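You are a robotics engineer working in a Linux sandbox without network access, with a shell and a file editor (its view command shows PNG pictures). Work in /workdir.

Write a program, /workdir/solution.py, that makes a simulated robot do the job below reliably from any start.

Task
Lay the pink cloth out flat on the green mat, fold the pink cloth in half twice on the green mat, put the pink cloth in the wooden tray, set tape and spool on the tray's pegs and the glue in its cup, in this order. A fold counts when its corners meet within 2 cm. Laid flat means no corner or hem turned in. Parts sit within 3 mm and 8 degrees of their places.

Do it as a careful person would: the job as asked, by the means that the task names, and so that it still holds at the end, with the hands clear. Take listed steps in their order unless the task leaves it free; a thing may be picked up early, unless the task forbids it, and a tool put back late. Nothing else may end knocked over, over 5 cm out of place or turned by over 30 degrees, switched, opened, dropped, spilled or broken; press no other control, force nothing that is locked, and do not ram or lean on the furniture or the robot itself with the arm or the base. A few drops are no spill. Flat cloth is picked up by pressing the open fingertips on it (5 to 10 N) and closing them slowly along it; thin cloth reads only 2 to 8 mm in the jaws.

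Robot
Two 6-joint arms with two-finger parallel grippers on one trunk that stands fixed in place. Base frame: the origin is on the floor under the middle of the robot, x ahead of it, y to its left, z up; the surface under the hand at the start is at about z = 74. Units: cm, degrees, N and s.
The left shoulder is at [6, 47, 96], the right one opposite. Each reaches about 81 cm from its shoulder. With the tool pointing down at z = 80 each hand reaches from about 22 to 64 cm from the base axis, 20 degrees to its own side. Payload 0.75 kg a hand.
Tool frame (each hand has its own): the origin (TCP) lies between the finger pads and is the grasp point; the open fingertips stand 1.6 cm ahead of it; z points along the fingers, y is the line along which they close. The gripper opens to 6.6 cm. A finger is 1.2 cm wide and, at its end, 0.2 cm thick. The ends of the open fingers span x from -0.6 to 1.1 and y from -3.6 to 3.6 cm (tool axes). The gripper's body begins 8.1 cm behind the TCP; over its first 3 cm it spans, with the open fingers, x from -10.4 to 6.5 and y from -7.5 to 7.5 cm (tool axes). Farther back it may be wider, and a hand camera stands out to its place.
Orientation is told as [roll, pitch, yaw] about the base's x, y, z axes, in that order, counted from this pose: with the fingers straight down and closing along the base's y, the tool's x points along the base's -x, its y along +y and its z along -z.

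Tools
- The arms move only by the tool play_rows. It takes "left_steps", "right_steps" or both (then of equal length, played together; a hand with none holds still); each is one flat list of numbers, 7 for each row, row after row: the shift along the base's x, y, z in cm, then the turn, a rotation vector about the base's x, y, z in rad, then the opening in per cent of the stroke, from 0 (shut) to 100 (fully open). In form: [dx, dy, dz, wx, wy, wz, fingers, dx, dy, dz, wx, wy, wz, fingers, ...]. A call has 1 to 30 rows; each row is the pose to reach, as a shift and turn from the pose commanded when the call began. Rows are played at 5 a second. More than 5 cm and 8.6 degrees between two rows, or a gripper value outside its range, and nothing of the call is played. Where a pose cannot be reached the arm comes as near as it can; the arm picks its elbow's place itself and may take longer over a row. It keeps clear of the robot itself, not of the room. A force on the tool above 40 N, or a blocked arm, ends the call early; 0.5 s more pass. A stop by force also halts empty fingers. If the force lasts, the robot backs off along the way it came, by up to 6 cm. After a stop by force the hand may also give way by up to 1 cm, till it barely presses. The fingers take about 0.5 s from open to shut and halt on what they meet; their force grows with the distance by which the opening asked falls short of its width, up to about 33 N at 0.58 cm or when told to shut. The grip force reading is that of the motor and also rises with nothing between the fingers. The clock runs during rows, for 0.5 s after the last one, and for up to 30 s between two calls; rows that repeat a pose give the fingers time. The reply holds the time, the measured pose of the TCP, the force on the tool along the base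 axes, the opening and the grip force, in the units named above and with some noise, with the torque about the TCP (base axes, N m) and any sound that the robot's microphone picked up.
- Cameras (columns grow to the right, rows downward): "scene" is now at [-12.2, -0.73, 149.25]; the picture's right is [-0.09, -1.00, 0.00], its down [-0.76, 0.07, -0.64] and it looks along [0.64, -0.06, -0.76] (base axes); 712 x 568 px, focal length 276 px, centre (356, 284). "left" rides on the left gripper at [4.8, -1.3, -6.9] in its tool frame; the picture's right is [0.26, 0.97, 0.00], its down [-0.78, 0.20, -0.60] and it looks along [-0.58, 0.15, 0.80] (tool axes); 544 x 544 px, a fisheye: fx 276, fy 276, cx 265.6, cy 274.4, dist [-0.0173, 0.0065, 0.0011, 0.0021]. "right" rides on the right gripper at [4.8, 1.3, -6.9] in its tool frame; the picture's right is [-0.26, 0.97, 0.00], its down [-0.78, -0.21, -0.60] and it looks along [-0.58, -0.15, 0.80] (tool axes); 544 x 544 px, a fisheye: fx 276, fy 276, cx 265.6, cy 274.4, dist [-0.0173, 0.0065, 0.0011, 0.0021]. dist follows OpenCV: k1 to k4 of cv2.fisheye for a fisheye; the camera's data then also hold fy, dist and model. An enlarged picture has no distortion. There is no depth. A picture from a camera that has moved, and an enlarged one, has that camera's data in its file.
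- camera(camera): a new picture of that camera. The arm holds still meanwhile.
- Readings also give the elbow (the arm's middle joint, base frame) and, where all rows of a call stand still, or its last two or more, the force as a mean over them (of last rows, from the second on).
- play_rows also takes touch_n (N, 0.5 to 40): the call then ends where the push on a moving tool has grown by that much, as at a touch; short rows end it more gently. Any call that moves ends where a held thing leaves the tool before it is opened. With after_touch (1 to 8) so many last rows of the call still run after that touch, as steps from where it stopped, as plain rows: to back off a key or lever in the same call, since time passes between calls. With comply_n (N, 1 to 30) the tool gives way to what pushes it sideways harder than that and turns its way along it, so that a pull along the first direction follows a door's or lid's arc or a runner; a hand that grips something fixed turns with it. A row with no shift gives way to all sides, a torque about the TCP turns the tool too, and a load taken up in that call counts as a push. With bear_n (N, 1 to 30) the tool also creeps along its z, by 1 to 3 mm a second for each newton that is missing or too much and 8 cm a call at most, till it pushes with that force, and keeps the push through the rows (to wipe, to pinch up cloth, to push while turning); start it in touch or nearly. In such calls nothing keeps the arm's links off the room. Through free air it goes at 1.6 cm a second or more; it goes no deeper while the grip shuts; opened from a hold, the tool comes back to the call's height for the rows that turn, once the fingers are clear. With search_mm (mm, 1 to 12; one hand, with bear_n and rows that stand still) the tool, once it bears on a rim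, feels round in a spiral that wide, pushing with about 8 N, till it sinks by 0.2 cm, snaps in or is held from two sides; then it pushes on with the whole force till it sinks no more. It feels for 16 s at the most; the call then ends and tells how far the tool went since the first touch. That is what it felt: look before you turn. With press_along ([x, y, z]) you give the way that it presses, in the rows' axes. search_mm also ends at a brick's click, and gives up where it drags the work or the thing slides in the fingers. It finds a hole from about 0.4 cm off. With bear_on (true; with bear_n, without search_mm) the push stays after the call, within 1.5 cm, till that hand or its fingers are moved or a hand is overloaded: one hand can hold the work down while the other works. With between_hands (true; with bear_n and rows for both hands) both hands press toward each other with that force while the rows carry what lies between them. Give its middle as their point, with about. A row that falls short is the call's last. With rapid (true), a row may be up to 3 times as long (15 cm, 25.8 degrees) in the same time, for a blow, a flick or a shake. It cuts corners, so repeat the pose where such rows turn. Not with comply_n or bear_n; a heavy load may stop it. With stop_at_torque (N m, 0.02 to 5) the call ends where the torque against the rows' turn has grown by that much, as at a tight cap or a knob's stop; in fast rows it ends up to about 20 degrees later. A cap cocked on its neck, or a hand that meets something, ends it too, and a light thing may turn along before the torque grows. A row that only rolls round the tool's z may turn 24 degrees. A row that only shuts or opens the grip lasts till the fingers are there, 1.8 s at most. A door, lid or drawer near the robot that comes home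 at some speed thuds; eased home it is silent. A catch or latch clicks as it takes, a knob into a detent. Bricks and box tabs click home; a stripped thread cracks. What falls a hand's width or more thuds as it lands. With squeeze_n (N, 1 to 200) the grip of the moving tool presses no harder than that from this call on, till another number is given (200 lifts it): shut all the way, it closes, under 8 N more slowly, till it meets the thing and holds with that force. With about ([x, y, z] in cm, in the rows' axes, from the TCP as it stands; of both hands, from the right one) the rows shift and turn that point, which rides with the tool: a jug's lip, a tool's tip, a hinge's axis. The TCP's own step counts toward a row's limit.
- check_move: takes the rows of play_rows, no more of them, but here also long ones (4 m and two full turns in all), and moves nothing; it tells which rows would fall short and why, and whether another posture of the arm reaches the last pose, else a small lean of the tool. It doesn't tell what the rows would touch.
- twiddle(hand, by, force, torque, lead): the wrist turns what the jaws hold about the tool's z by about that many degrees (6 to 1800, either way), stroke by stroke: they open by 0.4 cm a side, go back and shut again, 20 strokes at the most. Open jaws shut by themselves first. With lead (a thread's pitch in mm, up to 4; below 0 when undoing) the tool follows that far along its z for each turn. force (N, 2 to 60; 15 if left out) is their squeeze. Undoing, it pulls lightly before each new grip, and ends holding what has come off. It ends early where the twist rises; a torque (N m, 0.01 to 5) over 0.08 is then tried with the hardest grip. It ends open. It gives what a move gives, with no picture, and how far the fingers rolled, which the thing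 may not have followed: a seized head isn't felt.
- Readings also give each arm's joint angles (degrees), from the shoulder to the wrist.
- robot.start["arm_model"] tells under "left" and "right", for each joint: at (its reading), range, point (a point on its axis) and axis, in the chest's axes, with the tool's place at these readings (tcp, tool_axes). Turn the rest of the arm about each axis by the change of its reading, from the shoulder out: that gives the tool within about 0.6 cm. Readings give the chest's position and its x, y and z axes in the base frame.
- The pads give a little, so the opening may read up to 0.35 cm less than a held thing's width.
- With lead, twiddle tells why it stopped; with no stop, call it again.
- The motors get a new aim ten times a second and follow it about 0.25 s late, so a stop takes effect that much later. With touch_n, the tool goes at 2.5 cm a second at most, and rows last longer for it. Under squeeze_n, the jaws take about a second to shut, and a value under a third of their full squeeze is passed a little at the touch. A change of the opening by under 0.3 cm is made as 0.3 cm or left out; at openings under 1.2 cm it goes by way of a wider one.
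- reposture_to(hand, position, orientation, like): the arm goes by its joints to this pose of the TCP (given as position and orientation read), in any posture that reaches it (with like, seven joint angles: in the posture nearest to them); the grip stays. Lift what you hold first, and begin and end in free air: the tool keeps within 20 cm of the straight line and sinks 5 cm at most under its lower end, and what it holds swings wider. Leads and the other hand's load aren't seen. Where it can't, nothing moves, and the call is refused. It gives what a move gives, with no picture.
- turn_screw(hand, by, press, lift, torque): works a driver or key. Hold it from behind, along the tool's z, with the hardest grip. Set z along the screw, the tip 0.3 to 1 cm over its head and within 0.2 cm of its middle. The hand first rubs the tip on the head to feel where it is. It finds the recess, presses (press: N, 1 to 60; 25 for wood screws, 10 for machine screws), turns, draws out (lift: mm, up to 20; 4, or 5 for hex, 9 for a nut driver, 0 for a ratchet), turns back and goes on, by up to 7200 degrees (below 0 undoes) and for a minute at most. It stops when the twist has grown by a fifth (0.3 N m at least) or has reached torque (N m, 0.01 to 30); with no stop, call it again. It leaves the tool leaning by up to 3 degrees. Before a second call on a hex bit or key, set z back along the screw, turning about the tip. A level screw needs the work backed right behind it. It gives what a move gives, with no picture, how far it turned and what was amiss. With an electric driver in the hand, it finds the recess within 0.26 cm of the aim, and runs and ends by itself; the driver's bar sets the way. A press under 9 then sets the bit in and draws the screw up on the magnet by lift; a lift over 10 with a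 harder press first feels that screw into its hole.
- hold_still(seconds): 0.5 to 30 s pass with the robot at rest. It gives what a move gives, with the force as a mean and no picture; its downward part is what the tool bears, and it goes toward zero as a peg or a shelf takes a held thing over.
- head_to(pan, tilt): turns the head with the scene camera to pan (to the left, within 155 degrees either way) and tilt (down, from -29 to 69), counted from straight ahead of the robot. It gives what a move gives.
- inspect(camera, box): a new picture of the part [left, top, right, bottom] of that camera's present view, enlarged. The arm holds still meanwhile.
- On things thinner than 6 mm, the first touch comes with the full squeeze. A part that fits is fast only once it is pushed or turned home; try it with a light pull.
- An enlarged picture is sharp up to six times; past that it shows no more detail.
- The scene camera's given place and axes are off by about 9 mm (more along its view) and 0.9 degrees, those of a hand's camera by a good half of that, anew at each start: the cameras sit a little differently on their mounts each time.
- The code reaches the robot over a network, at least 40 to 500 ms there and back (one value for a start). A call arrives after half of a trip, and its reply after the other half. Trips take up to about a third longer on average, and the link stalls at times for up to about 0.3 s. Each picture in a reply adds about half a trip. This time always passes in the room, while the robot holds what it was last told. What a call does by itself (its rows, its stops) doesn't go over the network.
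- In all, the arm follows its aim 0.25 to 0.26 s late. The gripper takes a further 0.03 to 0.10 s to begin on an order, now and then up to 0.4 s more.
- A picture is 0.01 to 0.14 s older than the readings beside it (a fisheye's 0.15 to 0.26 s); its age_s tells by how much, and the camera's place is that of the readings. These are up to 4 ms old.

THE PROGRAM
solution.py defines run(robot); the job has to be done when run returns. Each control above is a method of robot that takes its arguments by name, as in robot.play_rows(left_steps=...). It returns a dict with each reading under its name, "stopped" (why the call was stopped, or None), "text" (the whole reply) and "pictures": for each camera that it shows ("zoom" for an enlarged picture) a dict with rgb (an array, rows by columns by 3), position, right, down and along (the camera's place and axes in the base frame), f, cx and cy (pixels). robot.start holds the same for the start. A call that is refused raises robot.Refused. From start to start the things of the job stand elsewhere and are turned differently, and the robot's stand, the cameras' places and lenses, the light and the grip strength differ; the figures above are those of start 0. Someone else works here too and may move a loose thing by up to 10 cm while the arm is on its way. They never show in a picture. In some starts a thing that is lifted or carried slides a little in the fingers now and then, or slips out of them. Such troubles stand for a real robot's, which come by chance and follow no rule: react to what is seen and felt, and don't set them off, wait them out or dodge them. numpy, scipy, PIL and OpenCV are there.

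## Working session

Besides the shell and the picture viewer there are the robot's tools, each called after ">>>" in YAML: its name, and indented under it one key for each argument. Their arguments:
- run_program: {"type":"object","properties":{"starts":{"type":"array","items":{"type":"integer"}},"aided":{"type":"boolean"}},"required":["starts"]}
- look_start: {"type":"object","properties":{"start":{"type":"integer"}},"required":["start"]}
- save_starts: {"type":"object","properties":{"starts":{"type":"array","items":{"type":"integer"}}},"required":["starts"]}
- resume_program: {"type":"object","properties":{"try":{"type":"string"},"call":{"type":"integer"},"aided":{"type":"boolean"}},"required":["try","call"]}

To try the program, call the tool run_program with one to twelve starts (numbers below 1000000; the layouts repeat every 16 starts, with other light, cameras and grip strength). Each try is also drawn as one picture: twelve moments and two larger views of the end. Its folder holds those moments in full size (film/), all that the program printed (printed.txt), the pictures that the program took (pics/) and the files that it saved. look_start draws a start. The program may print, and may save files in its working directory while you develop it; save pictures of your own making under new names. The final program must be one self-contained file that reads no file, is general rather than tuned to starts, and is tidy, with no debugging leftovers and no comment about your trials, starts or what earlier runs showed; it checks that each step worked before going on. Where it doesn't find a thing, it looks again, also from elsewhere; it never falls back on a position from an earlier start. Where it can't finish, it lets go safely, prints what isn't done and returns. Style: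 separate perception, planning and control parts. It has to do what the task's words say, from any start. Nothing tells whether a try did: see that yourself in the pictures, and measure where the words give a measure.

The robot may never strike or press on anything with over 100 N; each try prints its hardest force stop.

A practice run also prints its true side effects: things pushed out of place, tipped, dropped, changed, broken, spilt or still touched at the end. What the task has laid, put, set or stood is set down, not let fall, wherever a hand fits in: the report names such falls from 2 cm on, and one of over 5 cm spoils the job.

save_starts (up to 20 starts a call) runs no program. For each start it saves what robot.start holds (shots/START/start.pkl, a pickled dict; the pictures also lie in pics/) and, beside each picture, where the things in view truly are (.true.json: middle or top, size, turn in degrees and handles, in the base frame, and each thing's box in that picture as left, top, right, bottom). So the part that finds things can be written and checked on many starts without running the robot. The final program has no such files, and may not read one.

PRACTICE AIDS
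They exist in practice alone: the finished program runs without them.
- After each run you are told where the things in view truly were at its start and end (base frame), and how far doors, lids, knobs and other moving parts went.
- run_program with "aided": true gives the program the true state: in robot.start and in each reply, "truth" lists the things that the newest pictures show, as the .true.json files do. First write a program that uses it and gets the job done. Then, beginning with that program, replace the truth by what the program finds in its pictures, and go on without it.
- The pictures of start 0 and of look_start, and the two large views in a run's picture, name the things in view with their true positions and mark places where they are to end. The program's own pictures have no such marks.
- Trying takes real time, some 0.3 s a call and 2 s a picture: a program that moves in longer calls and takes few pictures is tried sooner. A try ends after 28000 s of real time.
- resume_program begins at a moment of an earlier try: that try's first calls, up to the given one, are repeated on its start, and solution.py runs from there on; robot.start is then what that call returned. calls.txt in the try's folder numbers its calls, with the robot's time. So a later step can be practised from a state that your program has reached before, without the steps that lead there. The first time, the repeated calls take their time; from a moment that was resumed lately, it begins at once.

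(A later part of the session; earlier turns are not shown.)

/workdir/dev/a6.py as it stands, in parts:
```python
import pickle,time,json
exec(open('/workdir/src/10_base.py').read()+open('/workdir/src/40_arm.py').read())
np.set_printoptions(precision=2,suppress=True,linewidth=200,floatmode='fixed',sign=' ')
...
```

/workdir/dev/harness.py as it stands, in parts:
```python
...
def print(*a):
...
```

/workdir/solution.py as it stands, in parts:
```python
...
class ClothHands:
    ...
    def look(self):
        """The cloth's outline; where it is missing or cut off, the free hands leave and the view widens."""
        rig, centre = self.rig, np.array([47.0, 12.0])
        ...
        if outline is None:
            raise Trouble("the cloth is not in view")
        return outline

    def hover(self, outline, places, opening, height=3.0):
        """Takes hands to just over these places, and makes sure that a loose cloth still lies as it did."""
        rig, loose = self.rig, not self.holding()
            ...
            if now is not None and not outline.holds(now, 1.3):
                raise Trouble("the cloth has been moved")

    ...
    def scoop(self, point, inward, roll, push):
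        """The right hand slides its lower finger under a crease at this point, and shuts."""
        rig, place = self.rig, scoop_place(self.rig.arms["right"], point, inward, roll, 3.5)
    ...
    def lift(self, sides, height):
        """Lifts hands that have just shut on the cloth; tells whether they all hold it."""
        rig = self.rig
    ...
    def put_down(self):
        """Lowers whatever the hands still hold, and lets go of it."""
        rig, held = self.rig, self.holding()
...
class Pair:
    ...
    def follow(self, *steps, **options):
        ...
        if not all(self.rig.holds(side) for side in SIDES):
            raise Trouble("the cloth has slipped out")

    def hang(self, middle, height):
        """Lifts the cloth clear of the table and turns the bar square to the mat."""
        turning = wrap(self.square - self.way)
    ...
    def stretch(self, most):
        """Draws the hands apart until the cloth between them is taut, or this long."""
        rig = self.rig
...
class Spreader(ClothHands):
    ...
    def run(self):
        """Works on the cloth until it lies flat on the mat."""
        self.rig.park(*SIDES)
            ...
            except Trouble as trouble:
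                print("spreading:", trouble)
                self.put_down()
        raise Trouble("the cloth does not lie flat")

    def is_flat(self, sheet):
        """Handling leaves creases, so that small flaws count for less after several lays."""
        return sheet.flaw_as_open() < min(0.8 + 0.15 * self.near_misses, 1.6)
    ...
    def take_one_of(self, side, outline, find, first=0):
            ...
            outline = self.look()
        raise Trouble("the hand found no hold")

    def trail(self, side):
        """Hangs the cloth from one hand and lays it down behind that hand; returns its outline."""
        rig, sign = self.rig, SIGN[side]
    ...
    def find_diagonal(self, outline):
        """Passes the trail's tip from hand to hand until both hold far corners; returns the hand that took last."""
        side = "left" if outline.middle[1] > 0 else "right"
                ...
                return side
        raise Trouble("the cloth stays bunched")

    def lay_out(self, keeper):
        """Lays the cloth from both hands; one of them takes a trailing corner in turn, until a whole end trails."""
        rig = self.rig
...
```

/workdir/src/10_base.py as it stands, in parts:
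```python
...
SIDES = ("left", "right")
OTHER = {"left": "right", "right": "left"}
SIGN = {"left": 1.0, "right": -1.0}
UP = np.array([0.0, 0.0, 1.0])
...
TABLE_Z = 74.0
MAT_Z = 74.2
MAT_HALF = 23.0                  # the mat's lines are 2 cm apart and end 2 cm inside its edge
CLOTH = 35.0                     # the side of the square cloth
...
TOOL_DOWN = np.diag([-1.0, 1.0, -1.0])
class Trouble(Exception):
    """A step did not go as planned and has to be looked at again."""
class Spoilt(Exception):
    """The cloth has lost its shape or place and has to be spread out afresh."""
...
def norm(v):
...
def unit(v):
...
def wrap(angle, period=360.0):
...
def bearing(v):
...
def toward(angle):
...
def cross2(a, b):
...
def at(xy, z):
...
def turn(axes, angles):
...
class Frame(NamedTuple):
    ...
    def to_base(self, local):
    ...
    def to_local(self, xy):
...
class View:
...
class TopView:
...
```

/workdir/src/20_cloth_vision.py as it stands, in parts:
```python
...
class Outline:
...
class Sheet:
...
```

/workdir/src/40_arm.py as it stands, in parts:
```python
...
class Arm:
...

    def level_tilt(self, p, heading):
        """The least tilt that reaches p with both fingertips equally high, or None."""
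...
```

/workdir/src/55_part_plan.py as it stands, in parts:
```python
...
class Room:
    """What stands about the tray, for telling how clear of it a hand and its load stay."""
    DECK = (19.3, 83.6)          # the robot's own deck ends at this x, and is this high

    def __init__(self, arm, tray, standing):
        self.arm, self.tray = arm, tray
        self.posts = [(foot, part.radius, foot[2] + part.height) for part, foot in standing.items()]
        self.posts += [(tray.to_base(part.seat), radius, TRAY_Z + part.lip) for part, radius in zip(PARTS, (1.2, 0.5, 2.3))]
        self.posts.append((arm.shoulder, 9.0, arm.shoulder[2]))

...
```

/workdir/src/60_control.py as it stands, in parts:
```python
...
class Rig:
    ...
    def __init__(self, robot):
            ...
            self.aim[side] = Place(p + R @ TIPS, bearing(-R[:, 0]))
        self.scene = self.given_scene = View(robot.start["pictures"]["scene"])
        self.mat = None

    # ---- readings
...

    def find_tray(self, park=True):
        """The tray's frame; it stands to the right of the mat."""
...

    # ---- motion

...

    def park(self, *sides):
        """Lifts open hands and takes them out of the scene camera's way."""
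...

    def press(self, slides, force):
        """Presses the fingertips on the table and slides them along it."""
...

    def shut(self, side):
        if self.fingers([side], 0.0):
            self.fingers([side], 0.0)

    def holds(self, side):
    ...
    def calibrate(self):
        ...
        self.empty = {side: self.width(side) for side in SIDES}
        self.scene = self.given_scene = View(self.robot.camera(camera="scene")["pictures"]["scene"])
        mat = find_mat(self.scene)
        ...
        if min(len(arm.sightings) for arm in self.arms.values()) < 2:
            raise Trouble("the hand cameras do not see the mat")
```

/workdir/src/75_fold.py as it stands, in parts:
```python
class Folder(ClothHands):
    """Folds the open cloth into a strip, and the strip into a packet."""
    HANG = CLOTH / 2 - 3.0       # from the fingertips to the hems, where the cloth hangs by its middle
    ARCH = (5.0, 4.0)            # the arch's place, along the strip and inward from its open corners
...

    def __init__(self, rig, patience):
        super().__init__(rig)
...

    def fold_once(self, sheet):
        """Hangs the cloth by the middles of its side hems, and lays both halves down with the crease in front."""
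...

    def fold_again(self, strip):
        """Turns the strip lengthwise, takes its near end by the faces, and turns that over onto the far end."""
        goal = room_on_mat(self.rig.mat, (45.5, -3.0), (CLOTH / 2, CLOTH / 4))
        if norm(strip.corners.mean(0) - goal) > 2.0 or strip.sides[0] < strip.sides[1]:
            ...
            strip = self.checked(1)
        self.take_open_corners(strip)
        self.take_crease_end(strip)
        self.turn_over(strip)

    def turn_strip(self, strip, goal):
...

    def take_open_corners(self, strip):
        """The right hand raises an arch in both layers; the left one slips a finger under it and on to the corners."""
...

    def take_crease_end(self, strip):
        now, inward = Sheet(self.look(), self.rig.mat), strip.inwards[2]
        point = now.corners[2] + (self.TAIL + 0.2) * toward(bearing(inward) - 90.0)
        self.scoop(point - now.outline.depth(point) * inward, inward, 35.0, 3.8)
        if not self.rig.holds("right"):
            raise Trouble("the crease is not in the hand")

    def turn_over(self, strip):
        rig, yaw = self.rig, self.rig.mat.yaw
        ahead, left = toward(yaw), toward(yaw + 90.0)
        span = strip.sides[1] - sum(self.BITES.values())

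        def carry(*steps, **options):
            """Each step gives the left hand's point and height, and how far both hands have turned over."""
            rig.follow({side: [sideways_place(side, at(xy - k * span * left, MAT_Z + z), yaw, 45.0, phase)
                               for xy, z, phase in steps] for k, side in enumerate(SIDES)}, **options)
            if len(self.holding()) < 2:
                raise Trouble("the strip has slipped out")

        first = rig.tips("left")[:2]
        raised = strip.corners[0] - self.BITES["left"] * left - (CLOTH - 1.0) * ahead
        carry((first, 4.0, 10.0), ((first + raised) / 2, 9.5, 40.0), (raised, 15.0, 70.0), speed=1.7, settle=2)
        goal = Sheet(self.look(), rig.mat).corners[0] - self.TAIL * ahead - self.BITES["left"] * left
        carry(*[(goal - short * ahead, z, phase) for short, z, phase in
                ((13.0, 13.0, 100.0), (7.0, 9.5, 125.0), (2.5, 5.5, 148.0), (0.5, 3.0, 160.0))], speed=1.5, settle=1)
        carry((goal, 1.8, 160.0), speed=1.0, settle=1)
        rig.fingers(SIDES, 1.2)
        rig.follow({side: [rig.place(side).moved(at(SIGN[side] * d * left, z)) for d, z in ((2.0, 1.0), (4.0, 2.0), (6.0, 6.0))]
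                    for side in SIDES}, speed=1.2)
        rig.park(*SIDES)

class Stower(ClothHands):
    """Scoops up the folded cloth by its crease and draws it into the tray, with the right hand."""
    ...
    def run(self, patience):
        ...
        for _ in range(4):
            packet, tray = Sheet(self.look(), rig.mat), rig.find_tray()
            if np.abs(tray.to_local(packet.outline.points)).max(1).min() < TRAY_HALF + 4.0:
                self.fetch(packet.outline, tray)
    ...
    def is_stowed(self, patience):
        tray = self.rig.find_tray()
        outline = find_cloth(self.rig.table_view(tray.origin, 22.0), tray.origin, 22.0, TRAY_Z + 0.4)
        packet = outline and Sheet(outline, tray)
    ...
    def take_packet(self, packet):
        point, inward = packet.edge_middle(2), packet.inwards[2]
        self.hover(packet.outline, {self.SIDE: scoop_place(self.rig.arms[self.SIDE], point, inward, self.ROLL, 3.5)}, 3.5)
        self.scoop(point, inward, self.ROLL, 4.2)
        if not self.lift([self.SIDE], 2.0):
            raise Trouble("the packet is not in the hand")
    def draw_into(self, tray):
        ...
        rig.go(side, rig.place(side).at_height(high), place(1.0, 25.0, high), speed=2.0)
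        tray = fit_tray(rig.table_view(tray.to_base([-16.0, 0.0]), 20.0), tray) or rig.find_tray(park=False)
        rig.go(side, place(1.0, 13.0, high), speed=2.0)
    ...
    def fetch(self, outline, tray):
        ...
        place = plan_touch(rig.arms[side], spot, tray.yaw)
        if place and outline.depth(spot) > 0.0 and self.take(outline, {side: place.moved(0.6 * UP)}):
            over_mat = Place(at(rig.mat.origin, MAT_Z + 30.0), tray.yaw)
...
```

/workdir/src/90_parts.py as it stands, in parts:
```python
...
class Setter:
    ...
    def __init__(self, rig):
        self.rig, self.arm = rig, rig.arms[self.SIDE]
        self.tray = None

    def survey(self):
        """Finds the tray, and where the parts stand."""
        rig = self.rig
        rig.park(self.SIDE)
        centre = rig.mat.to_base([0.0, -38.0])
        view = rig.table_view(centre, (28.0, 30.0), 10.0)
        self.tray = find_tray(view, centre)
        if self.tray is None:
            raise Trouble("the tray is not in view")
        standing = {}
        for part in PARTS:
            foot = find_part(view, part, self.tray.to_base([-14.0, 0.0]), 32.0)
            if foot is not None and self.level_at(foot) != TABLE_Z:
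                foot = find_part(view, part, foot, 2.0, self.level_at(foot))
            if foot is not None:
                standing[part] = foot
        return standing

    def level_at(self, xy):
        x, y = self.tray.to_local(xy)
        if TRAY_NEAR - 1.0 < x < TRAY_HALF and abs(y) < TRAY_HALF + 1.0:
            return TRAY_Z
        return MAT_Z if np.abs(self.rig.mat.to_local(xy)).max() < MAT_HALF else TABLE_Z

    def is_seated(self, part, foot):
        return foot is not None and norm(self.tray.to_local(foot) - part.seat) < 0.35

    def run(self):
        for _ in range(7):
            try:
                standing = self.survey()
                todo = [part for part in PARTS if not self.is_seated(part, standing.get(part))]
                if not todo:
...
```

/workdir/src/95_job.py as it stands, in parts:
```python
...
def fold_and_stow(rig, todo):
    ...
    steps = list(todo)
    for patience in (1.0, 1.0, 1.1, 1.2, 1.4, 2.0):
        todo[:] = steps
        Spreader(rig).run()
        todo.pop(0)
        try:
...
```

View /tmp/a.png

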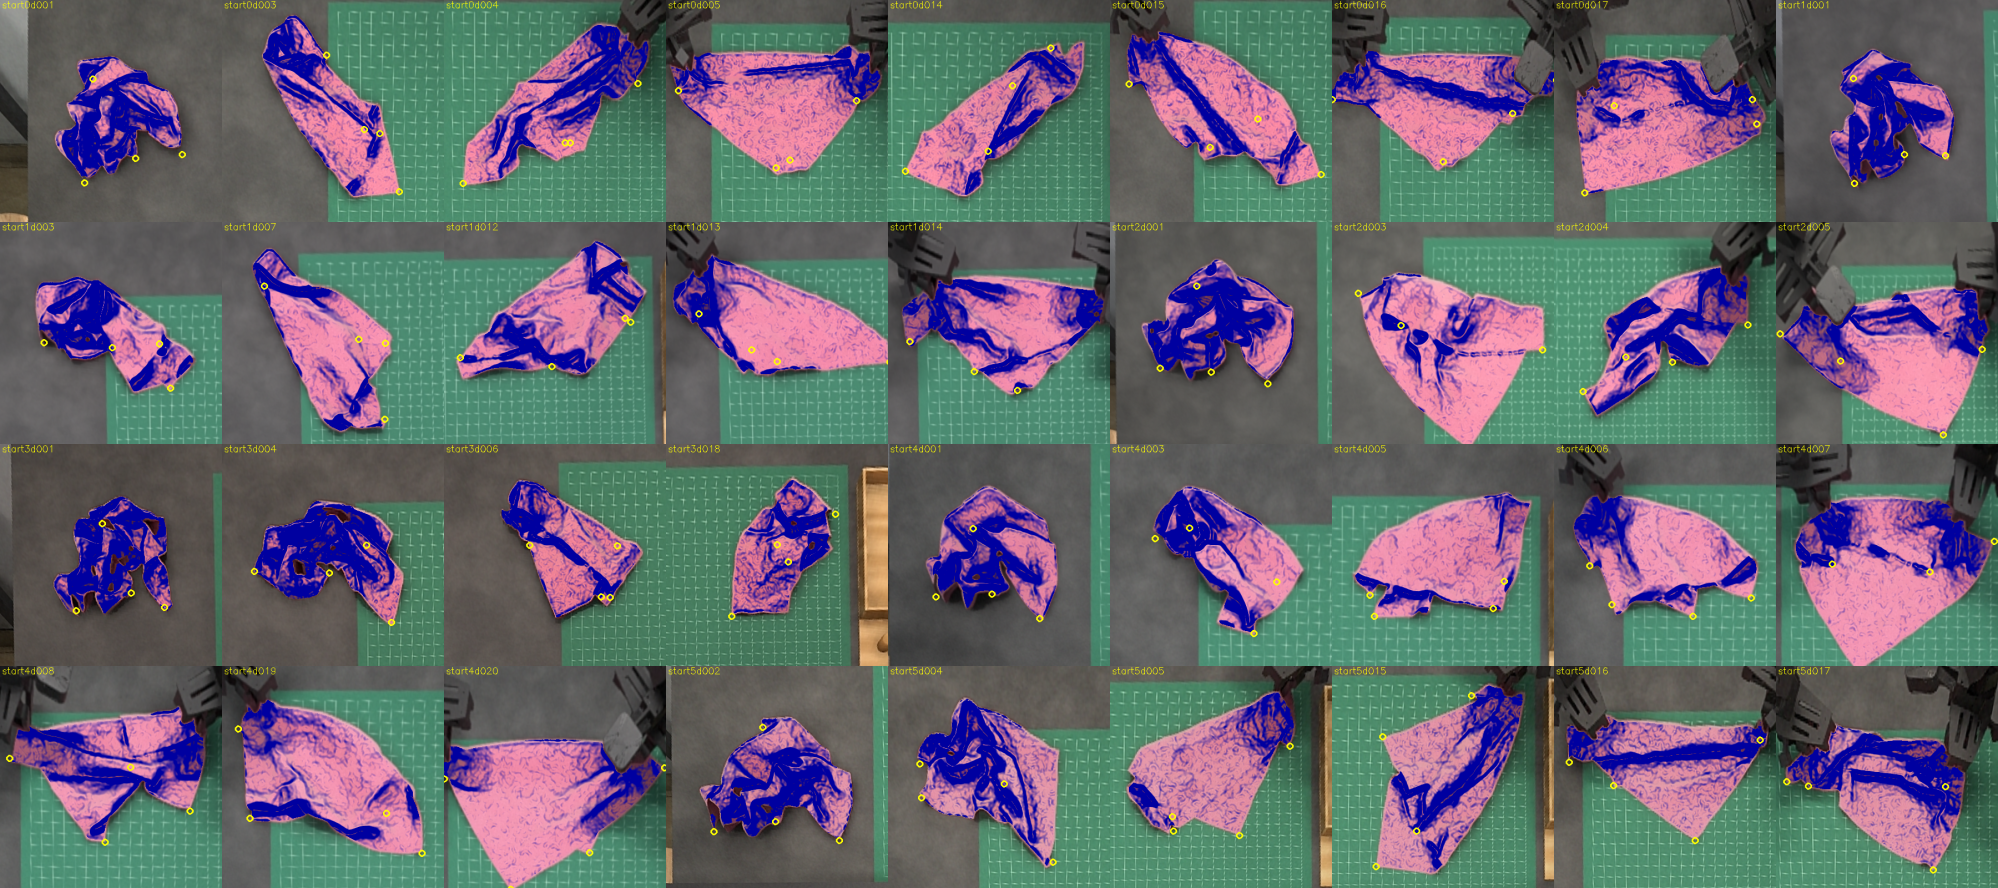

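```bash
cd /workdir; cat > src/50_plan.py <<'EOF'


# ======================================================================== planning: cloth

PINCH_WIDTH = 6.2
ARCH_WIDTH = 3.4                 # the fingers close to this to raise an arch
BLADE_WIDTH = 4.2                # their opening while one of them slips under it
ARCH_BERTH = 5.5                 # from a corner to the arch
PINCH_BERTH = 8.0                # a pinch that is nearer to a corner may leave it curled
BITE = 2.4                       # from the edge to the fingertips that hold it
TAIL = 2.0                       # from the corner, along the edge, to fingertips that hold it by its faces
LEAN = 45.0


class Nook(NamedTuple):
    """A corner of the cloth and one of its two edges: the way along that edge, and the way inward from it."""
    xy: np.ndarray
    along: np.ndarray
    inward: np.ndarray

    def point(self, along, depth):
        return self.xy + along * self.along + depth * self.inward


def nook_at(outline, corner, way, distance):
    """The edge that leaves a corner counter-clockwise (1) or clockwise (-1), as it runs at about this distance."""
    edge = np.roll(outline.points, -np.linalg.norm(outline.points - corner.xy, axis=1).argmin(), 0)[::way]
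    lengths = np.linalg.norm(edge - corner.xy, axis=1)
    near, far = (edge[np.argmax(lengths > distance + k * PINCH_WIDTH / 2)] for k in (-1, 1))
    along = unit(far - near)
    return Nook(near + along * ((corner.xy - near) @ along), along, toward(bearing(along) + way * 90.0))


def near_nook(sheet, side):
    """The near corner of a rectangle on this hand's side, with its side edge."""
    near, far, edge = (1, 0, 0) if side == "left" else (2, 3, 2)
    return Nook(sheet.corners[near], unit(sheet.corners[far] - sheet.corners[near]), sheet.inwards[edge])


def standing_on(xy, heading, tilt):
    """The place at which the fingertips' lowest edge touches the mat at this point."""
    edge = turn("ZY", [heading, -tilt]) @ TOOL_DOWN @ [0.55 * np.clip(tilt / 6.0, -1.0, 1.0), 0.0, 0.0]
    return Place(at(xy, MAT_Z) - edge, heading, tilt)


def plan_touch(arm, xy, heading):
    """The most upright place with both fingertips on the mat about this point, or None if it is out of reach."""
    tilt = arm.level_tilt(at(xy, MAT_Z + 3.0), heading)
    if tilt is None or abs(arm.spin(xy, heading)) > Arm.MOST_SPIN:
        return None
    return standing_on(xy, heading, tilt)


class Blade(NamedTuple):
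    """A hand that is rolled over to one side, so that its lower finger can slide under the cloth."""
    arm: Arm
    heading: float
    roll: float

    def place(self, xy, height, width):
        """The hand's place with its lower fingertip this high over a point of the mat."""
        place = Place(at(xy, MAT_Z + height), self.heading, 0.0, self.roll)
        R = self.arm.rotation(place)
        return place.moved(R[:, 1] * np.sign(R[2, 1]) * width / 2 + 0.6 * abs(R[2, 0]) * UP)


def blade_toward(arm, way, roll):
    """The blade whose fingers point along this bearing."""
    return Blade(arm, way - math.copysign(90.0, roll), roll)


class Grip(NamedTuple):
    """How a hand takes the cloth: it presses its open fingertips on it at stand, and closes them.

    With no blade that is a pinch. With one it only raises an arch in the edge; the blade then slips
    under the arch and along to the corner, and holds that by its faces, which leaves no crease.
    """
    side: str
    stand: Place
    cost: float = 0.0
    nook: Nook = None
    blade: Blade = None
    tail: float = TAIL

    def costing(self, more):
        return self._replace(cost=self.cost + more)


def cheapest(grips):
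    return min(filter(None, grips), key=lambda grip: grip.cost, default=None)


def plan_pinch(room, outline, nook, distance, inset=BITE, swings=(0, 180, 20, -20, 160, -160)):
    """The pinch that closes along a nook's edge, this far from its corner, or None."""
    def fingertips(shift):
        return [nook.point(distance + k * PINCH_WIDTH / 2, shift) for k in (-1, 1)]

    def depth(shift):
        return min(inset, *map(outline.depth, fingertips(shift)))

    arm, shift = room.arm, max(np.arange(1.0, 6.0, 0.1), key=lambda s: depth(s) - 0.1 * s)
    cost = 6.0 * outline.roughness([nook.xy, *fingertips(shift)], 1.0) + 3.0 * max(1.5 - depth(shift), 0.0)
    stands = [plan_touch(arm, nook.point(distance, shift), bearing(nook.inward) + swing) for swing in swings]
    return cheapest(Grip(arm.side, stand, cost + (abs(stand.tilt) + abs(arm.spin(stand.p, stand.heading)) / 4.0
                                                  + 8.0 * rank) / 40.0, nook)
                    for rank, stand in enumerate(stands) if stand and room.hand_clearance(stand, PINCH_WIDTH) > 0.3)


def plan_bite(room, outline, nook, inset=BITE, tail=TAIL, either_way=False):
    """The grip on a nook's corner by its faces, or None. The hand leans to its own side, unless either way will do."""
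    arch = plan_pinch(room, outline, nook, ARCH_BERTH, inset, (0, 180, 15, -15, 165, -165))
    if arch is None:
        return None
    own = -SIGN[arch.side]
    rolls = [own * LEAN, own * (LEAN - 9.0)] + [-own * LEAN] * either_way
    for swing, roll in itertools.product((0.0, 15.0, -15.0, 30.0, -30.0), rolls):
        blade = blade_toward(room.arm, bearing(nook.inward) + swing, roll)
        places = (blade.place(nook.point(ARCH_BERTH, -3.0), 1.2, BLADE_WIDTH),
                  blade.place(nook.point(ARCH_BERTH, -1.5), 0.35, BLADE_WIDTH), blade.place(nook.point(tail, BITE), 0.65, 1.0))
        if all(room.arm.can_take(place) and room.hand_clearance(place, BLADE_WIDTH) > 0.3 for place in places):
            return arch._replace(blade=blade, tail=tail).costing(abs(swing) / 30.0)
    return None


def pinches_beside(room, outline, corner, inset=BITE):
    """The best pinch on each of a corner's two edges; on a small flap it has to be nearer to the corner."""
    def pinch(way, berth):
        grip = plan_pinch(room, outline, nook_at(outline, corner, way, berth), berth, inset)
        return grip and grip.costing(0.5 * (PINCH_BERTH - berth))

    best = [cheapest(pinch(way, PINCH_BERTH - less) for less in (0.0, 1.0, 2.0)) for way in (1, -1)]
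    return list(filter(None, best))


def heap_grips(room, outline, preferred):
    """Pinches on a heap; smooth flaps that stand out cost least, as do those in the preferred direction."""
    corners = outline.corners(150.0) or [outline.farthest(lambda p: -p[:, 0])]
    return [grip.costing(max(corner.angle - 85.0, 0.0) / 25.0 - (corner.xy - outline.middle) @ preferred / 5.0
                         - 0.1 * norm(corner.xy - outline.middle))
            for corner in corners for grip in pinches_beside(room, outline, corner)]


def far_tip(outline, held):
    return outline.farthest(lambda p: np.linalg.norm(p - held, axis=1))


def tip_grips(room, outline, held, pinch_cost):
    """Grips on the corners of a trail that lie farthest from where it was held."""
    tip = far_tip(outline, held)
    grips = []
    for corner in [tip] + [corner for corner in outline.corners() if norm(corner.xy - tip.xy) > 3.0]:
        short = norm(tip.xy - held) - norm(corner.xy - held)
        if short < 4.0:
            bites = [plan_bite(room, outline, nook_at(outline, corner, way, ARCH_BERTH), tail=3.0, either_way=True)
                     for way in (1, -1)]
            pinches = [grip.costing(pinch_cost) for grip in pinches_beside(room, outline, corner)]
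            grips += [grip.costing(0.6 * short + max(corner.angle - 100.0, 0.0) / 20.0) for grip in bites + pinches if grip]
    return grips


def trailing_grips(room, outline, held, other):
    """Pinches beside the corners of a cloth laid down from two points; best is a neighbour of the corner still held."""
    along = unit(other - held)
    deepest = np.abs(cross2(along, outline.points - held)).max()
    grips = []
    for corner in outline.corners(155.0):
        offset = corner.xy - held
        depth = abs(cross2(along, offset))
        if norm(offset) > 17.0 and depth > 0.6 * deepest:
            cost = 0.35 * (offset @ along) - depth + max(corner.angle - 100.0, 0.0) / 15.0 + 2.0 * max(norm(offset) - CLOTH, 0.0)
            grips += [grip.costing(0.6 * cost - 2.0 * abs(grip.nook.inward @ unit(offset)))
                      for grip in pinches_beside(room, outline, corner)]
    return grips


def open_ends(outline):
    """The hems that are likely to be whole ends of the cloth, each with the bearing that it faces."""
    return [(wrap(bearing(hem.second.xy - hem.first.xy) - 90.0), hem) for hem in find_hems(outline) if hem.doubt < 11.0]


def end_grips(rooms, outline):
    """The best pair of grips on the side hems at one end of the cloth, or None; the near end is preferred."""
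    options = []
    for facing, hem in open_ends(outline):
        corners = [(hem.first, -1), (hem.second, 1)][::1 if abs(facing) > 60.0 else -1]
        awkward = np.interp(abs(facing), (20.0, 90.0, 160.0), (2.5, 5.0, 0.0))
        bites = [plan_bite(rooms[side], outline, nook_at(outline, *corner, ARCH_BERTH)) for side, corner in zip(SIDES, corners)]
        pinches = [plan_pinch(rooms[side], outline, nook_at(outline, *corner, PINCH_BERTH), PINCH_BERTH)
                   for side, corner in zip(SIDES, corners)]
        options += [(hem.doubt + awkward + extra + sum(grip.cost for grip in grips), grips)
                    for extra, grips in ((0.0, bites), (6.0, pinches))
                    if all(grips) and norm(grips[0].stand.p - grips[1].stand.p) > 22.5]
    return min(options, key=lambda option: option[0])[1] if options else None


def room_on_mat(mat, handy, half_size):
    """The middle, nearest to a handy point, for a thing that is to lie well within the mat."""
    room = MAT_HALF - 2.5 - np.asarray(half_size)
    return mat.to_base(np.clip(mat.to_local(handy), -room, room))


def sideways_place(side, p, heading, phase):
    """A hand that leans to its own side, and is turned about its fingers by phase, its top going forward."""
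    R = turn("ZYX", [heading, 0.0, -SIGN[side] * LEAN]) @ TOOL_DOWN @ turn("z", -SIGN[side] * phase)
    heading, pitch, roll = Rotation.from_matrix(R @ TOOL_DOWN).as_euler("ZYX", degrees=True)
    return Place(p, heading, -pitch, roll)
EOF
python3 - <<'EOF'
import re
p='/workdir/src/40_arm.py'; s=open(p).read()
s=s.replace('''    def level_tilt(self, p, heading):''','''    def can_take(self, place):
        """Whether the hand can be at a place with hardly any leaning, and with its wrist's joints well within range."""
        twist, bend, spin = np.degrees(self.joints_for(place)[3:])
        fingers = turn("ZYX", [place.heading, -place.tilt, place.roll]) @ -UP
        return self.overreach(place.p, fingers) < 1.5 and abs(twist) < 115.0 and 12.0 < bend < 120.0 and abs(spin) < 168.0

    def level_tilt(self, p, heading):''')
s=s.rstrip('\n')+'\n'
open(p,'w').write(s)

p='/workdir/src/55_part_plan.py'; s=open(p).read()
s=s.replace('''    """What stands about the tray, for telling how clear of it a hand and its load stay."""''','''    """What stands about the mat, for telling how clear of it one arm's hand and its load stay."""''')
s=s.replace('''    def __init__(self, arm, tray, standing):
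        self.arm, self.tray = arm, tray''','''    def __init__(self, arm, tray, standing, other_hand):
        self.arm, self.tray = arm, tray''')
s=s.replace('''        self.posts.append((arm.shoulder, 9.0, arm.shoulder[2]))''','''        self.posts += [(arm.shoulder, 9.0, arm.shoulder[2]), (other_hand, 8.0, math.inf)]''')
open(p,'w').write(s)

p='/workdir/src/60_control.py'; s=open(p).read()
s=s.replace('''        self.scene = self.given_scene = View(robot.start["pictures"]["scene"])
        self.mat = None
''','''        self.scene = View(robot.start["pictures"]["scene"])
        self.mat = self.tray = None
        self.standing = {}
''')
s=s.replace('self.scene = self.given_scene = View(self.robot','self.scene = View(self.robot')
a=s.index('    def find_tray(self, park=True):'); b=s.index('    # ---- motion')
s=s[:a]+'''    def survey(self):
        """Finds the tray, to the right of the mat, and the feet of the parts; the right hand is to be parked."""
        centre = self.mat.to_base([0.0, -38.0])
        for half in ((28.0, 30.0), (36.0, 42.0)):
            view = self.table_view(centre, half, 10.0)
            tray = find_tray(view, centre)
            if tray is not None:
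                break
            self.go("right", self.rest_place("right").moved([-6.0, -14.0, 6.0]))
        else:
            raise Trouble("the tray is not in view")
        self.tray, self.standing = tray, {}
        for part in PARTS:
            foot = find_part(view, part, tray.to_base([-14.0, 0.0]), 32.0)
            if foot is not None and self.level_at(foot) != TABLE_Z:
                foot = find_part(view, part, foot, 2.0, self.level_at(foot))
            if foot is not None:
                self.standing[part] = foot

    def level_at(self, xy):
        x, y = self.tray.to_local(xy)
        if TRAY_NEAR - 1.0 < x < TRAY_HALF and abs(y) < TRAY_HALF + 1.0:
            return TRAY_Z
        return MAT_Z if np.abs(self.mat.to_local(xy)).max() < MAT_HALF else TABLE_Z

    def room(self, side):
        return Room(self.arms[side], self.tray, self.standing, self.tips(OTHER[side]))

'''+s[b:]
a=s.index('    def park(self, *sides):'); b=s.index('    def press(self')
s=s[:a]+'''    def way_up(self, side, z):
        """Places that lift a hand to at least this height, and then to where it can turn clear of the other one."""
        start, away = self.place(side), (self.tips(side) - self.tips(OTHER[side]))[:2]
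        top = start.at_height(max(start.p[2], z))
        return [start.at_height(min(start.p[2] + 4.0, top.p[2])), top.moved(at(unit(away) * np.clip(27.0 - norm(away), 0.0, 8.0), 0.0))]

    def park(self, *sides):
        """Lifts open hands and takes them out of the scene camera's way."""
        paths = {side: self.way_up(side, 86.0) + [self.rest_place(side)] for side in sides
                 if norm(self.tips(side) - self.rest_place(side).p) > 2.0}
        if paths:
            self.follow(paths)

'''+s[b:]
s=s.replace('''    def shut(self, side):
        if self.fingers([side], 0.0):
            self.fingers([side], 0.0)
''','''    def shut(self, *sides):
        if self.fingers(sides, 0.0):
            self.fingers(sides, 0.0)
''')
s=s.replace('''            raise Trouble("the hand cameras do not see the mat")
''','''            raise Trouble("the hand cameras do not see the mat")
        self.park(*SIDES)
        self.survey()
''')
s=s.rstrip('\n')+'\n'
open(p,'w').write(s)
EOF
cat > src/70_spread.py <<'EOF'


# ======================================================================== the job: cloth

class ClothHands:
    """Finds the cloth, takes hold of it and lets go of it."""
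    SCOOP_WIDTH = 3.5

    def __init__(self, rig):
        self.rig = rig

    def holding(self):
        return [side for side in SIDES if self.rig.holds(side)]

    def look(self):
        """The cloth's outline; where it is missing or cut off, the free hands leave and the view widens."""
        rig, centre = self.rig, np.array([47.0, 12.0])
        outline = find_cloth(rig.table_view(centre, (27.0, 48.0)), centre, 60.0)
        if outline is None or np.abs(outline.points - centre)[:, 1].max() > 47.0:
            rig.park(*[side for side in SIDES if side not in self.holding()])
            outline = find_cloth(rig.table_view(centre * [1, 0], (40.0, 75.0)), centre * [1, 0], 75.0)
        if outline is None:
            raise Trouble("the cloth is not in view")
        return outline

    def hover(self, outline, places, opening):
        """Takes hands to just over these places, and makes sure that a loose cloth still lies as it did."""
        rig, loose = self.rig, not self.holding()
        rig.follow({side: rig.way_up(side, MAT_Z + 9.0) + [place.moved(9.0 * UP), place.moved(3.0 * UP)]
                    for side, place in places.items()}, opening=opening)
        if loose:
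            now = find_cloth(rig.table_view(outline.middle, 32.0), outline.middle, 36.0)
            if now is not None and not outline.holds(now, 1.3):
                raise Trouble("the cloth has been moved")

    def take(self, outline, grips, force=6.0):
        """Takes the cloth with these grips, which are of one kind; tells whether all their hands hold it."""
        rig, sides = self.rig, [grip.side for grip in grips]
        self.hover(outline, {grip.side: grip.stand for grip in grips}, PINCH_WIDTH)
        rig.follow({grip.side: [grip.stand.moved(0.5 * UP)] for grip in grips}, speed=1.2, settle=1)
        if grips[0].blade is None:
            rig.gather(sides, force)
            return self.lift(sides, 3.0)
        rig.gather(sides, force, ARCH_WIDTH)
        self.slip_under(grips)
        return all(rig.holds(side) for side in sides)

    def slip_under(self, grips):
        """Hands that have just raised arches lean over, slip a finger under them and on to the corners, and shut."""
        rig = self.rig
        arches = {grip.side: (rig.tips(grip.side)[:2] - grip.nook.xy) @ grip.nook.along for grip in grips}

        def paths(*steps):
            """Each step: the share of the way from the arch to the corner, the depth, the height and the opening."""
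            return {grip.side: [grip.blade.place(grip.nook.point(np.interp(u, (0, 1), (arches[grip.side], grip.tail)), depth),
                                                 height, width) for u, depth, height, width in steps] for grip in grips}

        depth, mouth = BITE + 0.1, (0.0, -1.5, 0.35, BLADE_WIDTH)
        rig.follow({side: [rig.place(side).moved(5.0 * UP)] for side in arches}, speed=1.5)
        rig.follow(paths((0.0, -5.0, 5.0, BLADE_WIDTH), (0.0, -3.0, 1.2, BLADE_WIDTH), mouth),
                   opening=BLADE_WIDTH, speed=2.0, settle=2)
        rig.follow(paths(mouth), speed=1.0, settle=1)
        rig.follow(paths((0.0, depth, 0.35, BLADE_WIDTH)), speed=0.8, settle=1, may_stop=True)
        rig.follow(paths((1.0, depth, 0.55, BLADE_WIDTH)), speed=0.8, settle=1, may_stop=True)
        rig.follow(paths((1.0, depth, 0.65, 2.0), (1.0, depth, 0.65, 1.0)), opening=2.0, speed=0.8, may_stop=True)
        rig.shut(*arches)

    def scoop_place(self, point, inward, roll):
        """The right hand, leaning back, with its lower fingertip just before this point of an edge."""
        return blade_toward(self.rig.arms["right"], bearing(inward), roll).place(point - 1.3 * inward, 0.7, self.SCOOP_WIDTH)

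    def scoop(self, outline, point, inward, roll, push):
        """The right hand slides its lower finger under a crease at this point, and shuts."""
        rig, place = self.rig, self.scoop_place(point, inward, roll)
        self.hover(outline, {"right": place}, self.SCOOP_WIDTH)
        rig.go("right", place, speed=1.5, settle=2)
        rig.reach("right", place, 0.3, tries=1)
        rig.press({"right": push * inward}, 2.0)
        rig.shut("right")

    def lift(self, sides, height):
        """Lifts hands that have just shut on the cloth; tells whether they all hold it."""
        rig = self.rig
        rig.follow({side: [rig.place(side).moved(height * UP)] for side in sides}, speed=1.5, may_stop=True)
        return all(rig.holds(side) for side in sides)

    def release(self, *sides, park=True):
        """Opens the fingers; those of a hand that is rolled over open only a little, and are drawn out backward."""
        rig = self.rig
        rolled = [side for side in sides if abs(rig.aim[side].roll) > 20.0]
        for group, opening in (([side for side in sides if side not in rolled], PINCH_WIDTH),
                               ([side for side in rolled if rig.opening[side] < 1.2], 1.2)):
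            if group:
                rig.fingers(group, opening)
        if rolled:
            backs = {side: -unit(rig.pose(side)[1][:2, 2]) for side in rolled}
            rig.follow({side: [rig.place(side).moved(at(d * back, z)) for d, z in ((2.0, 1.0), (4.0, 2.0), (6.0, 6.0))]
                        for side, back in backs.items()}, speed=1.2, may_stop=True)
        if park:
            rig.park(*sides)

    def put_down(self):
        """Lowers whatever the hands still hold, and lets go of it."""
        rig, held = self.rig, self.holding()
        if any(rig.tips(side)[2] > MAT_Z + 4.0 for side in held):
            rig.follow({side: [rig.place(side).at_height(MAT_Z + 3.0)._replace(tilt=0.0)] for side in held}, may_stop=True)
        self.release(*SIDES)


class Pair:
    """Two upright hands on the cloth, which move like the ends of one bar so that the cloth is never twisted.

    The bar's heading is the way that it faces with the left hand on its left. The drape is the way
    in which the cloth leaves the hands: 0 is ahead, 90 downward and 180 backward.
    """
    drape = 90.0

    def __init__(self, rig):
        self.rig = rig
        left, right = (rig.tips(side)[:2] for side in SIDES)
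        self.middle, self.heading, self.span = (left + right) / 2, bearing(left - right) - 90.0, norm(left - right)
        self.offsets = {side: rig.aim[side].heading - self.heading for side in SIDES}

    def hand_place(self, side, p, heading, drape):
        return self.rig.arms[side].allowed(Place(p, heading + self.offsets[side]))

    def places(self, middle, height, drape=90.0, heading=None):
        heading = self.heading if heading is None else heading
        return {side: self.hand_place(side, at(middle + SIGN[side] * toward(heading + 90.0) * self.span / 2, MAT_Z + height),
                                      heading, drape) for side in SIDES}

    def follow(self, *steps, **options):
        self.rig.follow({side: [step[side] for step in steps] for side in SIDES}, **options)
        if not all(self.rig.holds(side) for side in SIDES):
            raise Trouble("the cloth has slipped out")

    def hang(self, middle, height):
        """Lifts the cloth clear of the table and turns the bar square to the mat."""
        turning = wrap(self.rig.mat.yaw - self.heading)
        steps = [self.places(self.middle + u * (middle - self.middle), np.interp(u, (0, 1), (12.0, height)),
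                             np.interp(u, (-0.3, 0.7), (self.drape, 90.0)), self.heading + u * turning)
                 for u in (0.1, 0.35, 0.7, 1.0)]
        self.heading += turning
        self.follow({side: self.rig.place(side).moved(4.0 * UP) for side in SIDES}, *steps, speed=3.0, settle=1)

    def stretch(self, most):
        """Draws the hands apart until the cloth between them is taut, or this long."""
        rig = self.rig
        for side in 3 * SIDES:
            before = self.span
            if before > most - 2.0:
                self.span = max(before, min(before + 1.0, most))
                return
            rig.fingers([side], *[0.0] * 10, bear_n=2.0, press_along=[0, SIGN[side], 0])
            self.span = norm(rig.tips("left") - rig.tips("right"))
            if self.span - before < 1.2:
                self.span -= 0.5
                return


class LeaningPair(Pair):
    """Two hands that hold the corners of one end by their faces; they lean outward and turn over with the cloth."""

    def __init__(self, rig, body):
        """Body is the way along the side hems from the corners that are held."""
        super().__init__(rig)
        self.drape = 0.0 if toward(self.heading) @ body > 0 else 180.0

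    def hand_place(self, side, p, heading, drape):
        return sideways_place(side, p, heading, max(drape - self.drape, -60.0))

    def set_down(self, goal, *approach):
        """Lays the held end down going forward; steps give how far short of the goal it is, its height and drape."""
        steps = approach + ((13.0, 13.0, 100.0), (7.0, 9.5, 125.0), (2.5, 5.5, 148.0), (0.5, 3.0, 160.0))
        self.follow(*[self.places(goal - short * toward(self.heading), height, drape) for short, height, drape in steps],
                    speed=1.5, settle=1)
        self.follow(self.places(goal, 1.8, 160.0), speed=1.0, settle=1)


class Spreader(ClothHands):
    """Opens the cloth out by hanging it up and laying it down as a trail, from better grips each time."""

    def __init__(self, rig, folded):
        super().__init__(rig)
        self.goal = room_on_mat(rig.mat, (47.0, -2.0), CLOTH / 2)
        self.preferred = unit([1.0, 1.0]) * folded       # where a folded cloth has its open corners
        self.lays = 0            # lays from two hands since the cloth was last taken as a heap
        self.near_misses = 0     # lays that left the cloth nearly flat
        self.heaps = 0           # times that it was taken as a heap

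    def run(self):
        """Works on the cloth until it lies flat on the mat."""
        for _ in range(40):
            try:
                sheet = Sheet(self.look(), self.rig.mat)
                if self.is_flat(sheet) and self.is_placed(sheet):
                    return
                self.work_on(sheet)
            except Trouble as trouble:
                print("spreading:", trouble)
                self.put_down()
        raise Trouble("the cloth does not lie flat")

    def is_flat(self, sheet):
        """Handling leaves creases, so that small flaws count for less after several lays."""
        return sheet.flaw_as_open() < min(0.8 + 0.15 * self.near_misses, 1.6)

    def is_placed(self, sheet):
        rig = self.rig
        return (sheet.extent < MAT_HALF - 0.3 and norm(sheet.corners.mean(0) - self.goal) < 5.0
                and all(plan_bite(rig.room(side), sheet.outline, near_nook(sheet, side)) for side in SIDES))

    def work_on(self, sheet):
        is_open = sheet.cover > (0.45 if self.lays else 0.6) and self.lays < 6
        grips = is_open and end_grips({side: self.rig.room(side) for side in SIDES}, sheet.outline)
        if grips:
            self.near_misses += sheet.flaw_as_open() < 2.5
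            self.lays += 1
            self.lay_from_end(sheet.outline, grips)
        else:
            self.lays = 0
            self.lay_out(self.find_diagonal(sheet.outline))
            self.lays = 1

    def take_one_of(self, sides, outline, find, first=0):
        """One of these hands takes one of the grips that find offers, the cheapest first; returns that hand."""
        for tries in range(first, first + 3):
            grips = sorted((grip for side in sides for grip in find(self.rig.room(side), outline)), key=lambda grip: grip.cost)
            if not grips:
                break
            grip = grips[tries % len(grips)]
            if self.take(outline, [grip]):
                return grip.side
            self.release(grip.side)
            outline = self.look()
        raise Trouble("the hand found no hold")

    def trail(self, side):
        """Hangs the cloth from one hand and lays it down behind that hand; returns its outline."""
        rig, sign = self.rig, SIGN[side]
        top, low = np.array([27.0, -sign * 13.0, 123.0]), np.array([67.0, sign * 13.0, MAT_Z + 2.0])
        top, low = (Place(p, -sign * 35.0) for p in (top, low))
        rig.go(side, rig.place(side).at_height(max(rig.tips(side)[2], 100.0)), top, settle=3)
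        rig.go(side, low.moved(at(4.0 * unit((top.p - low.p)[:2]), 1.5)), low, speed=3.0)
        outline = self.look()
        if not rig.holds(side) or outline.depth(low.p) < -12.0:
            raise Trouble("the cloth has slipped out")
        return outline

    def find_diagonal(self, outline):
        """Passes the trail's tip from hand to hand until both hold far corners; returns the hand that took last."""
        side = self.take_one_of(SIDES, outline, lambda room, o: heap_grips(room, o, self.preferred), self.heaps // 2)
        pinch_cost = -1.0 if self.heaps % 3 == 2 else 3.0
        self.heaps, self.preferred = self.heaps + 1, np.zeros(2)
        for least in (30.0, 30.0, 27.0, 25.0):
            outline, held = self.trail(side), self.rig.tips(side)[:2]
            short = norm(far_tip(outline, held).xy - held) < least
            if short:
                self.release(side)
                outline = self.look()
            side = self.take_one_of(SIDES if short else [OTHER[side]], outline,
                                    lambda room, o: tip_grips(room, o, held, pinch_cost))
            if not short:
                return side
        raise Trouble("the cloth stays bunched")

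    def lay_roughly(self, y, most):
        """Hangs the cloth from both hands, at most this far apart, and lays it down behind them."""
        pair = Pair(self.rig)
        pair.hang(np.array([32.0, y]), CLOTH + 1.0)
        pair.stretch(most)
        pair.follow(pair.places(np.array([26.0, y]), CLOTH + 1.0), settle=4)
        pair.follow(*[pair.places(np.array([x, y]), z) for x, z in ((27.0, CLOTH - 4.0), (52.0, 6.0), (63.0, 2.0))], speed=2.5)
        if pair.span < 21.0:
            raise Trouble("the hands hold the cloth too close together")

    def lay_out(self, keeper):
        """Lays the cloth from both hands; one of them takes a trailing corner in turn, until a whole end trails."""
        rig = self.rig
        for lays in range(3):
            picker = OTHER[keeper]
            self.lay_roughly(SIGN[keeper] * 2.0, CLOTH)
            outline, held, other = self.look(), rig.tips(keeper)[:2], rig.tips(picker)[:2]
            if lays == 2 or (outline.area > 0.45 * CLOTH ** 2 and any(abs(facing) > 140.0 for facing, _ in open_ends(outline))):
                break
            self.release(picker, park=False)
            keeper = self.take_one_of([picker], outline, lambda room, o: trailing_grips(room, o, held, other))
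        self.release(*SIDES)

    def lay_from_end(self, outline, grips):
        """Hangs the cloth from both corners of one end, and lays it down so that it is drawn smooth at the last."""
        if not self.take(outline, grips):
            raise Trouble("a corner is not in the hand")
        if grips[0].blade is None:
            self.lay_roughly(0.0, CLOTH - 2 * BITE)
        else:
            pair, ahead = LeaningPair(self.rig, grips[0].nook.along), toward(self.rig.mat.yaw)
            end = self.goal + (CLOTH / 2 - TAIL) * ahead
            pair.hang(end - 31.0 * ahead, CLOTH + 1.5)
            pair.stretch(CLOTH - 2 * BITE)
            pair.follow(pair.places(end - 36.5 * ahead, CLOTH + 1.5), speed=2.0, settle=4)
            pair.set_down(end, (35.0, CLOTH - 3.0, 90.0))
        self.release(*SIDES)
EOF
python3 - <<'EOF'
p='/workdir/src/75_fold.py'; s=open(p).read()
a=s.index('    HANG = CLOTH / 2'); b=s.index('    def __init__(self, rig, patience)')
s=s[:a]+'''    CREASE_BITE = 1.5            # from a scooped crease to the fingertips

'''+s[b:]
a=s.index('    def fold_once(self'); b=s.index('    def fold_again(self')
s=s[:a]+'''    def take_near_corners(self, sheet, sides, inset, force):
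        grips = [plan_bite(self.rig.room(side), sheet.outline, near_nook(sheet, side), inset) for side in sides]
        if sheet.extent > MAT_HALF or not all(grips):
            raise Spoilt("the cloth is out of place")
        if not self.take(sheet.outline, grips, force):
            raise Trouble("a corner is not in the hand")

    def fold_once(self, sheet):
        self.take_near_corners(sheet, SIDES, BITE, 6.0)
        self.turn_over(sheet, BITE)

'''+s[b:]
s=s.replace('''        self.take_open_corners(strip)
        self.take_crease_end(strip)
        self.turn_over(strip)
''','''        self.take_near_corners(strip, ["left"], 3.5, 8.0)
        self.take_crease_end(strip)
        self.turn_over(strip, self.CREASE_BITE)
''')
s=s.replace('(45.5, -3.0)','(46.5, -3.0)')
a=s.index('    def take_open_corners(self'); b=s.index('class Stower')
s=s[:a]+'''    def take_crease_end(self, strip):
        outline, nook = self.look(), near_nook(strip, "right")
        point = Sheet(outline, self.rig.mat).corners[2] + (TAIL + 0.2) * nook.along
        self.scoop(outline, point - outline.depth(point) * nook.inward, nook.inward, 35.0, 3.8)
        if not self.rig.holds("right"):
            raise Trouble("the crease is not in the hand")

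    def turn_over(self, sheet, right_bite):
        """Lifts the near end, which draws the cloth straight, sees where the far end then lies, and lays it on that."""
        rig, ahead = self.rig, toward(self.rig.mat.yaw)
        pair = LeaningPair(rig, ahead)
        pair.span = min(sheet.sides[1], CLOTH) - BITE - right_bite

        def far_end(sheet):
            """The bar's middle and heading with the held corners on the far ones."""
            left = unit(sheet.corners[0] - sheet.corners[3])
            heading = bearing(left) - 90.0
            return sheet.middles[3] - TAIL * toward(heading) + (right_bite - BITE) / 2 * left, heading

        goal, heading = far_end(sheet)
        raised = goal - (CLOTH - 3.0) * toward(heading)
        pair.follow(pair.places(pair.middle, 4.0, 10.0), pair.places((pair.middle + raised) / 2, 9.5, 40.0, heading),
                    pair.places(raised, 15.0, 70.0, heading), speed=1.7, settle=2)
        goal, pair.heading = far_end(Sheet(self.look(), rig.mat))
        pair.set_down(goal)
        self.release(*SIDES)


'''+s[b:]
s=s.replace('''            packet, tray = Sheet(self.look(), rig.mat), rig.find_tray()
''','''            rig.survey()
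            packet, tray = Sheet(self.look(), rig.mat), rig.tray
''')
s=s.replace('''        tray = self.rig.find_tray()
''','''        self.rig.survey()
        tray = self.rig.tray
''')
s=s.replace('''        point, inward = packet.edge_middle(2), packet.inwards[2]
        self.hover(packet.outline, {self.SIDE: scoop_place(self.rig.arms[self.SIDE], point, inward, self.ROLL, 3.5)}, 3.5)
        self.scoop(point, inward, self.ROLL, 4.2)
''','''        self.scoop(packet.outline, packet.edge_middle(2), packet.inwards[2], self.ROLL, 4.2)
''')
s=s.replace("or rig.find_tray(park=False)","or find_tray(rig.table_view(tray.origin, 30.0), tray.origin) or tray")
s=s.replace("self.take(outline, {side: place.moved(0.6 * UP)})","self.take(outline, [Grip(side, place.moved(0.6 * UP))])")
open(p,'w').write(s)

p='/workdir/src/90_parts.py'; s=open(p).read()
a=s.index('    def survey(self):'); b=s.index('    def is_seated')
s=s[:a]+s[b:]
s=s.replace('''        self.tray = None

''','''
''')
s=s.replace('self.tray','self.rig.tray')
s=s.replace('''        for _ in range(7):
            try:
                standing = self.survey()
''','''        rig = self.rig
        for _ in range(7):
            try:
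                rig.park(self.SIDE)
                rig.survey()
                standing = rig.standing
''').replace("Room(self.arm, self.rig.tray, standing)","rig.room(self.SIDE)")
open(p,'w').write(s)

p='/workdir/src/95_job.py'; s=open(p).read()
s=s.replace('''    for patience in (1.0, 1.0, 1.1, 1.2, 1.4, 2.0):
        todo[:] = steps
        Spreader(rig).run()
''','''    for tries, patience in enumerate((1.0, 1.0, 1.1, 1.2, 1.4, 2.0)):
        todo[:] = steps
        Spreader(rig, folded=tries > 0).run()
''')
open(p,'w').write(s)
EOF
cat src/*.py > /tmp/all.py; python3 -m pyflakes /tmp/all.py; sed -n 1,60p src/90_parts.py
```

```text
# ======================================================================== the job: parts

class Hold(NamedTuple):
    """A held part's foot and axis in the tool's axes, the foot counted from the fingertips."""
    foot: np.ndarray
    axis: np.ndarray


class Setter:
    """Sets the parts on their pegs and in the cup, with the right hand."""
    SIDE = "right"

    def __init__(self, rig):
        self.rig, self.arm = rig, rig.arms[self.SIDE]

    def is_seated(self, part, foot):
        return foot is not None and norm(self.rig.tray.to_local(foot) - part.seat) < 0.35

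    def run(self):
        rig = self.rig
        for _ in range(7):
            try:
                rig.park(self.SIDE)
                rig.survey()
                standing = rig.standing
                todo = [part for part in PARTS if not self.is_seated(part, standing.get(part))]
                if not todo:
                    return
                if todo[0] not in standing:
                    raise Trouble(f"the {todo[0].name} is not in view")
                foot = standing.pop(todo[0])
                self.set(todo[0], foot, rig.room(self.SIDE))
            except Trouble as trouble:
                print("setting:", trouble)
                self.let_go()
        raise Trouble("not all parts are in their places")

    def let_go(self):
        rig = self.rig
        rig.fingers([self.SIDE], min(max(rig.width(self.SIDE) + 1.2, 4.5), STROKE))

    def set(self, part, foot, room):
        rig, side = self.rig, self.SIDE
        hold = self.pick(part, foot, room)
        above = self.over_seat(part, hold, part.lip + 0.7)
        rig.go(side, *room.route(part, rig.place(side), above), speed=2.0, settle=2)
        if not any(self.insert(part, hold) for _ in range(3)):
            raise Trouble(f"the {part.name} does not go home")
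        rig.fingers([side], grasp_opening(part))
        rig.go(side, rig.place(side).moved((part.height - part.grip + 2.0) * UP), speed=1.5)

    def pick(self, part, expected, room):
        rig, side = self.rig, self.SIDE
        grasp = room.grasp(part, expected)
        above = grasp.at_height(expected[2] + max(part.height, 3.0) + 1.5)
        if part.height > 5.0:
            above = above.moved(at(-3.0 * toward(above.heading), 0.0))
        rig.go(side, above.at_height(TABLE_Z + 15.0), above, opening=STROKE, settle=2)
python3.13: No module named pyflakes
```

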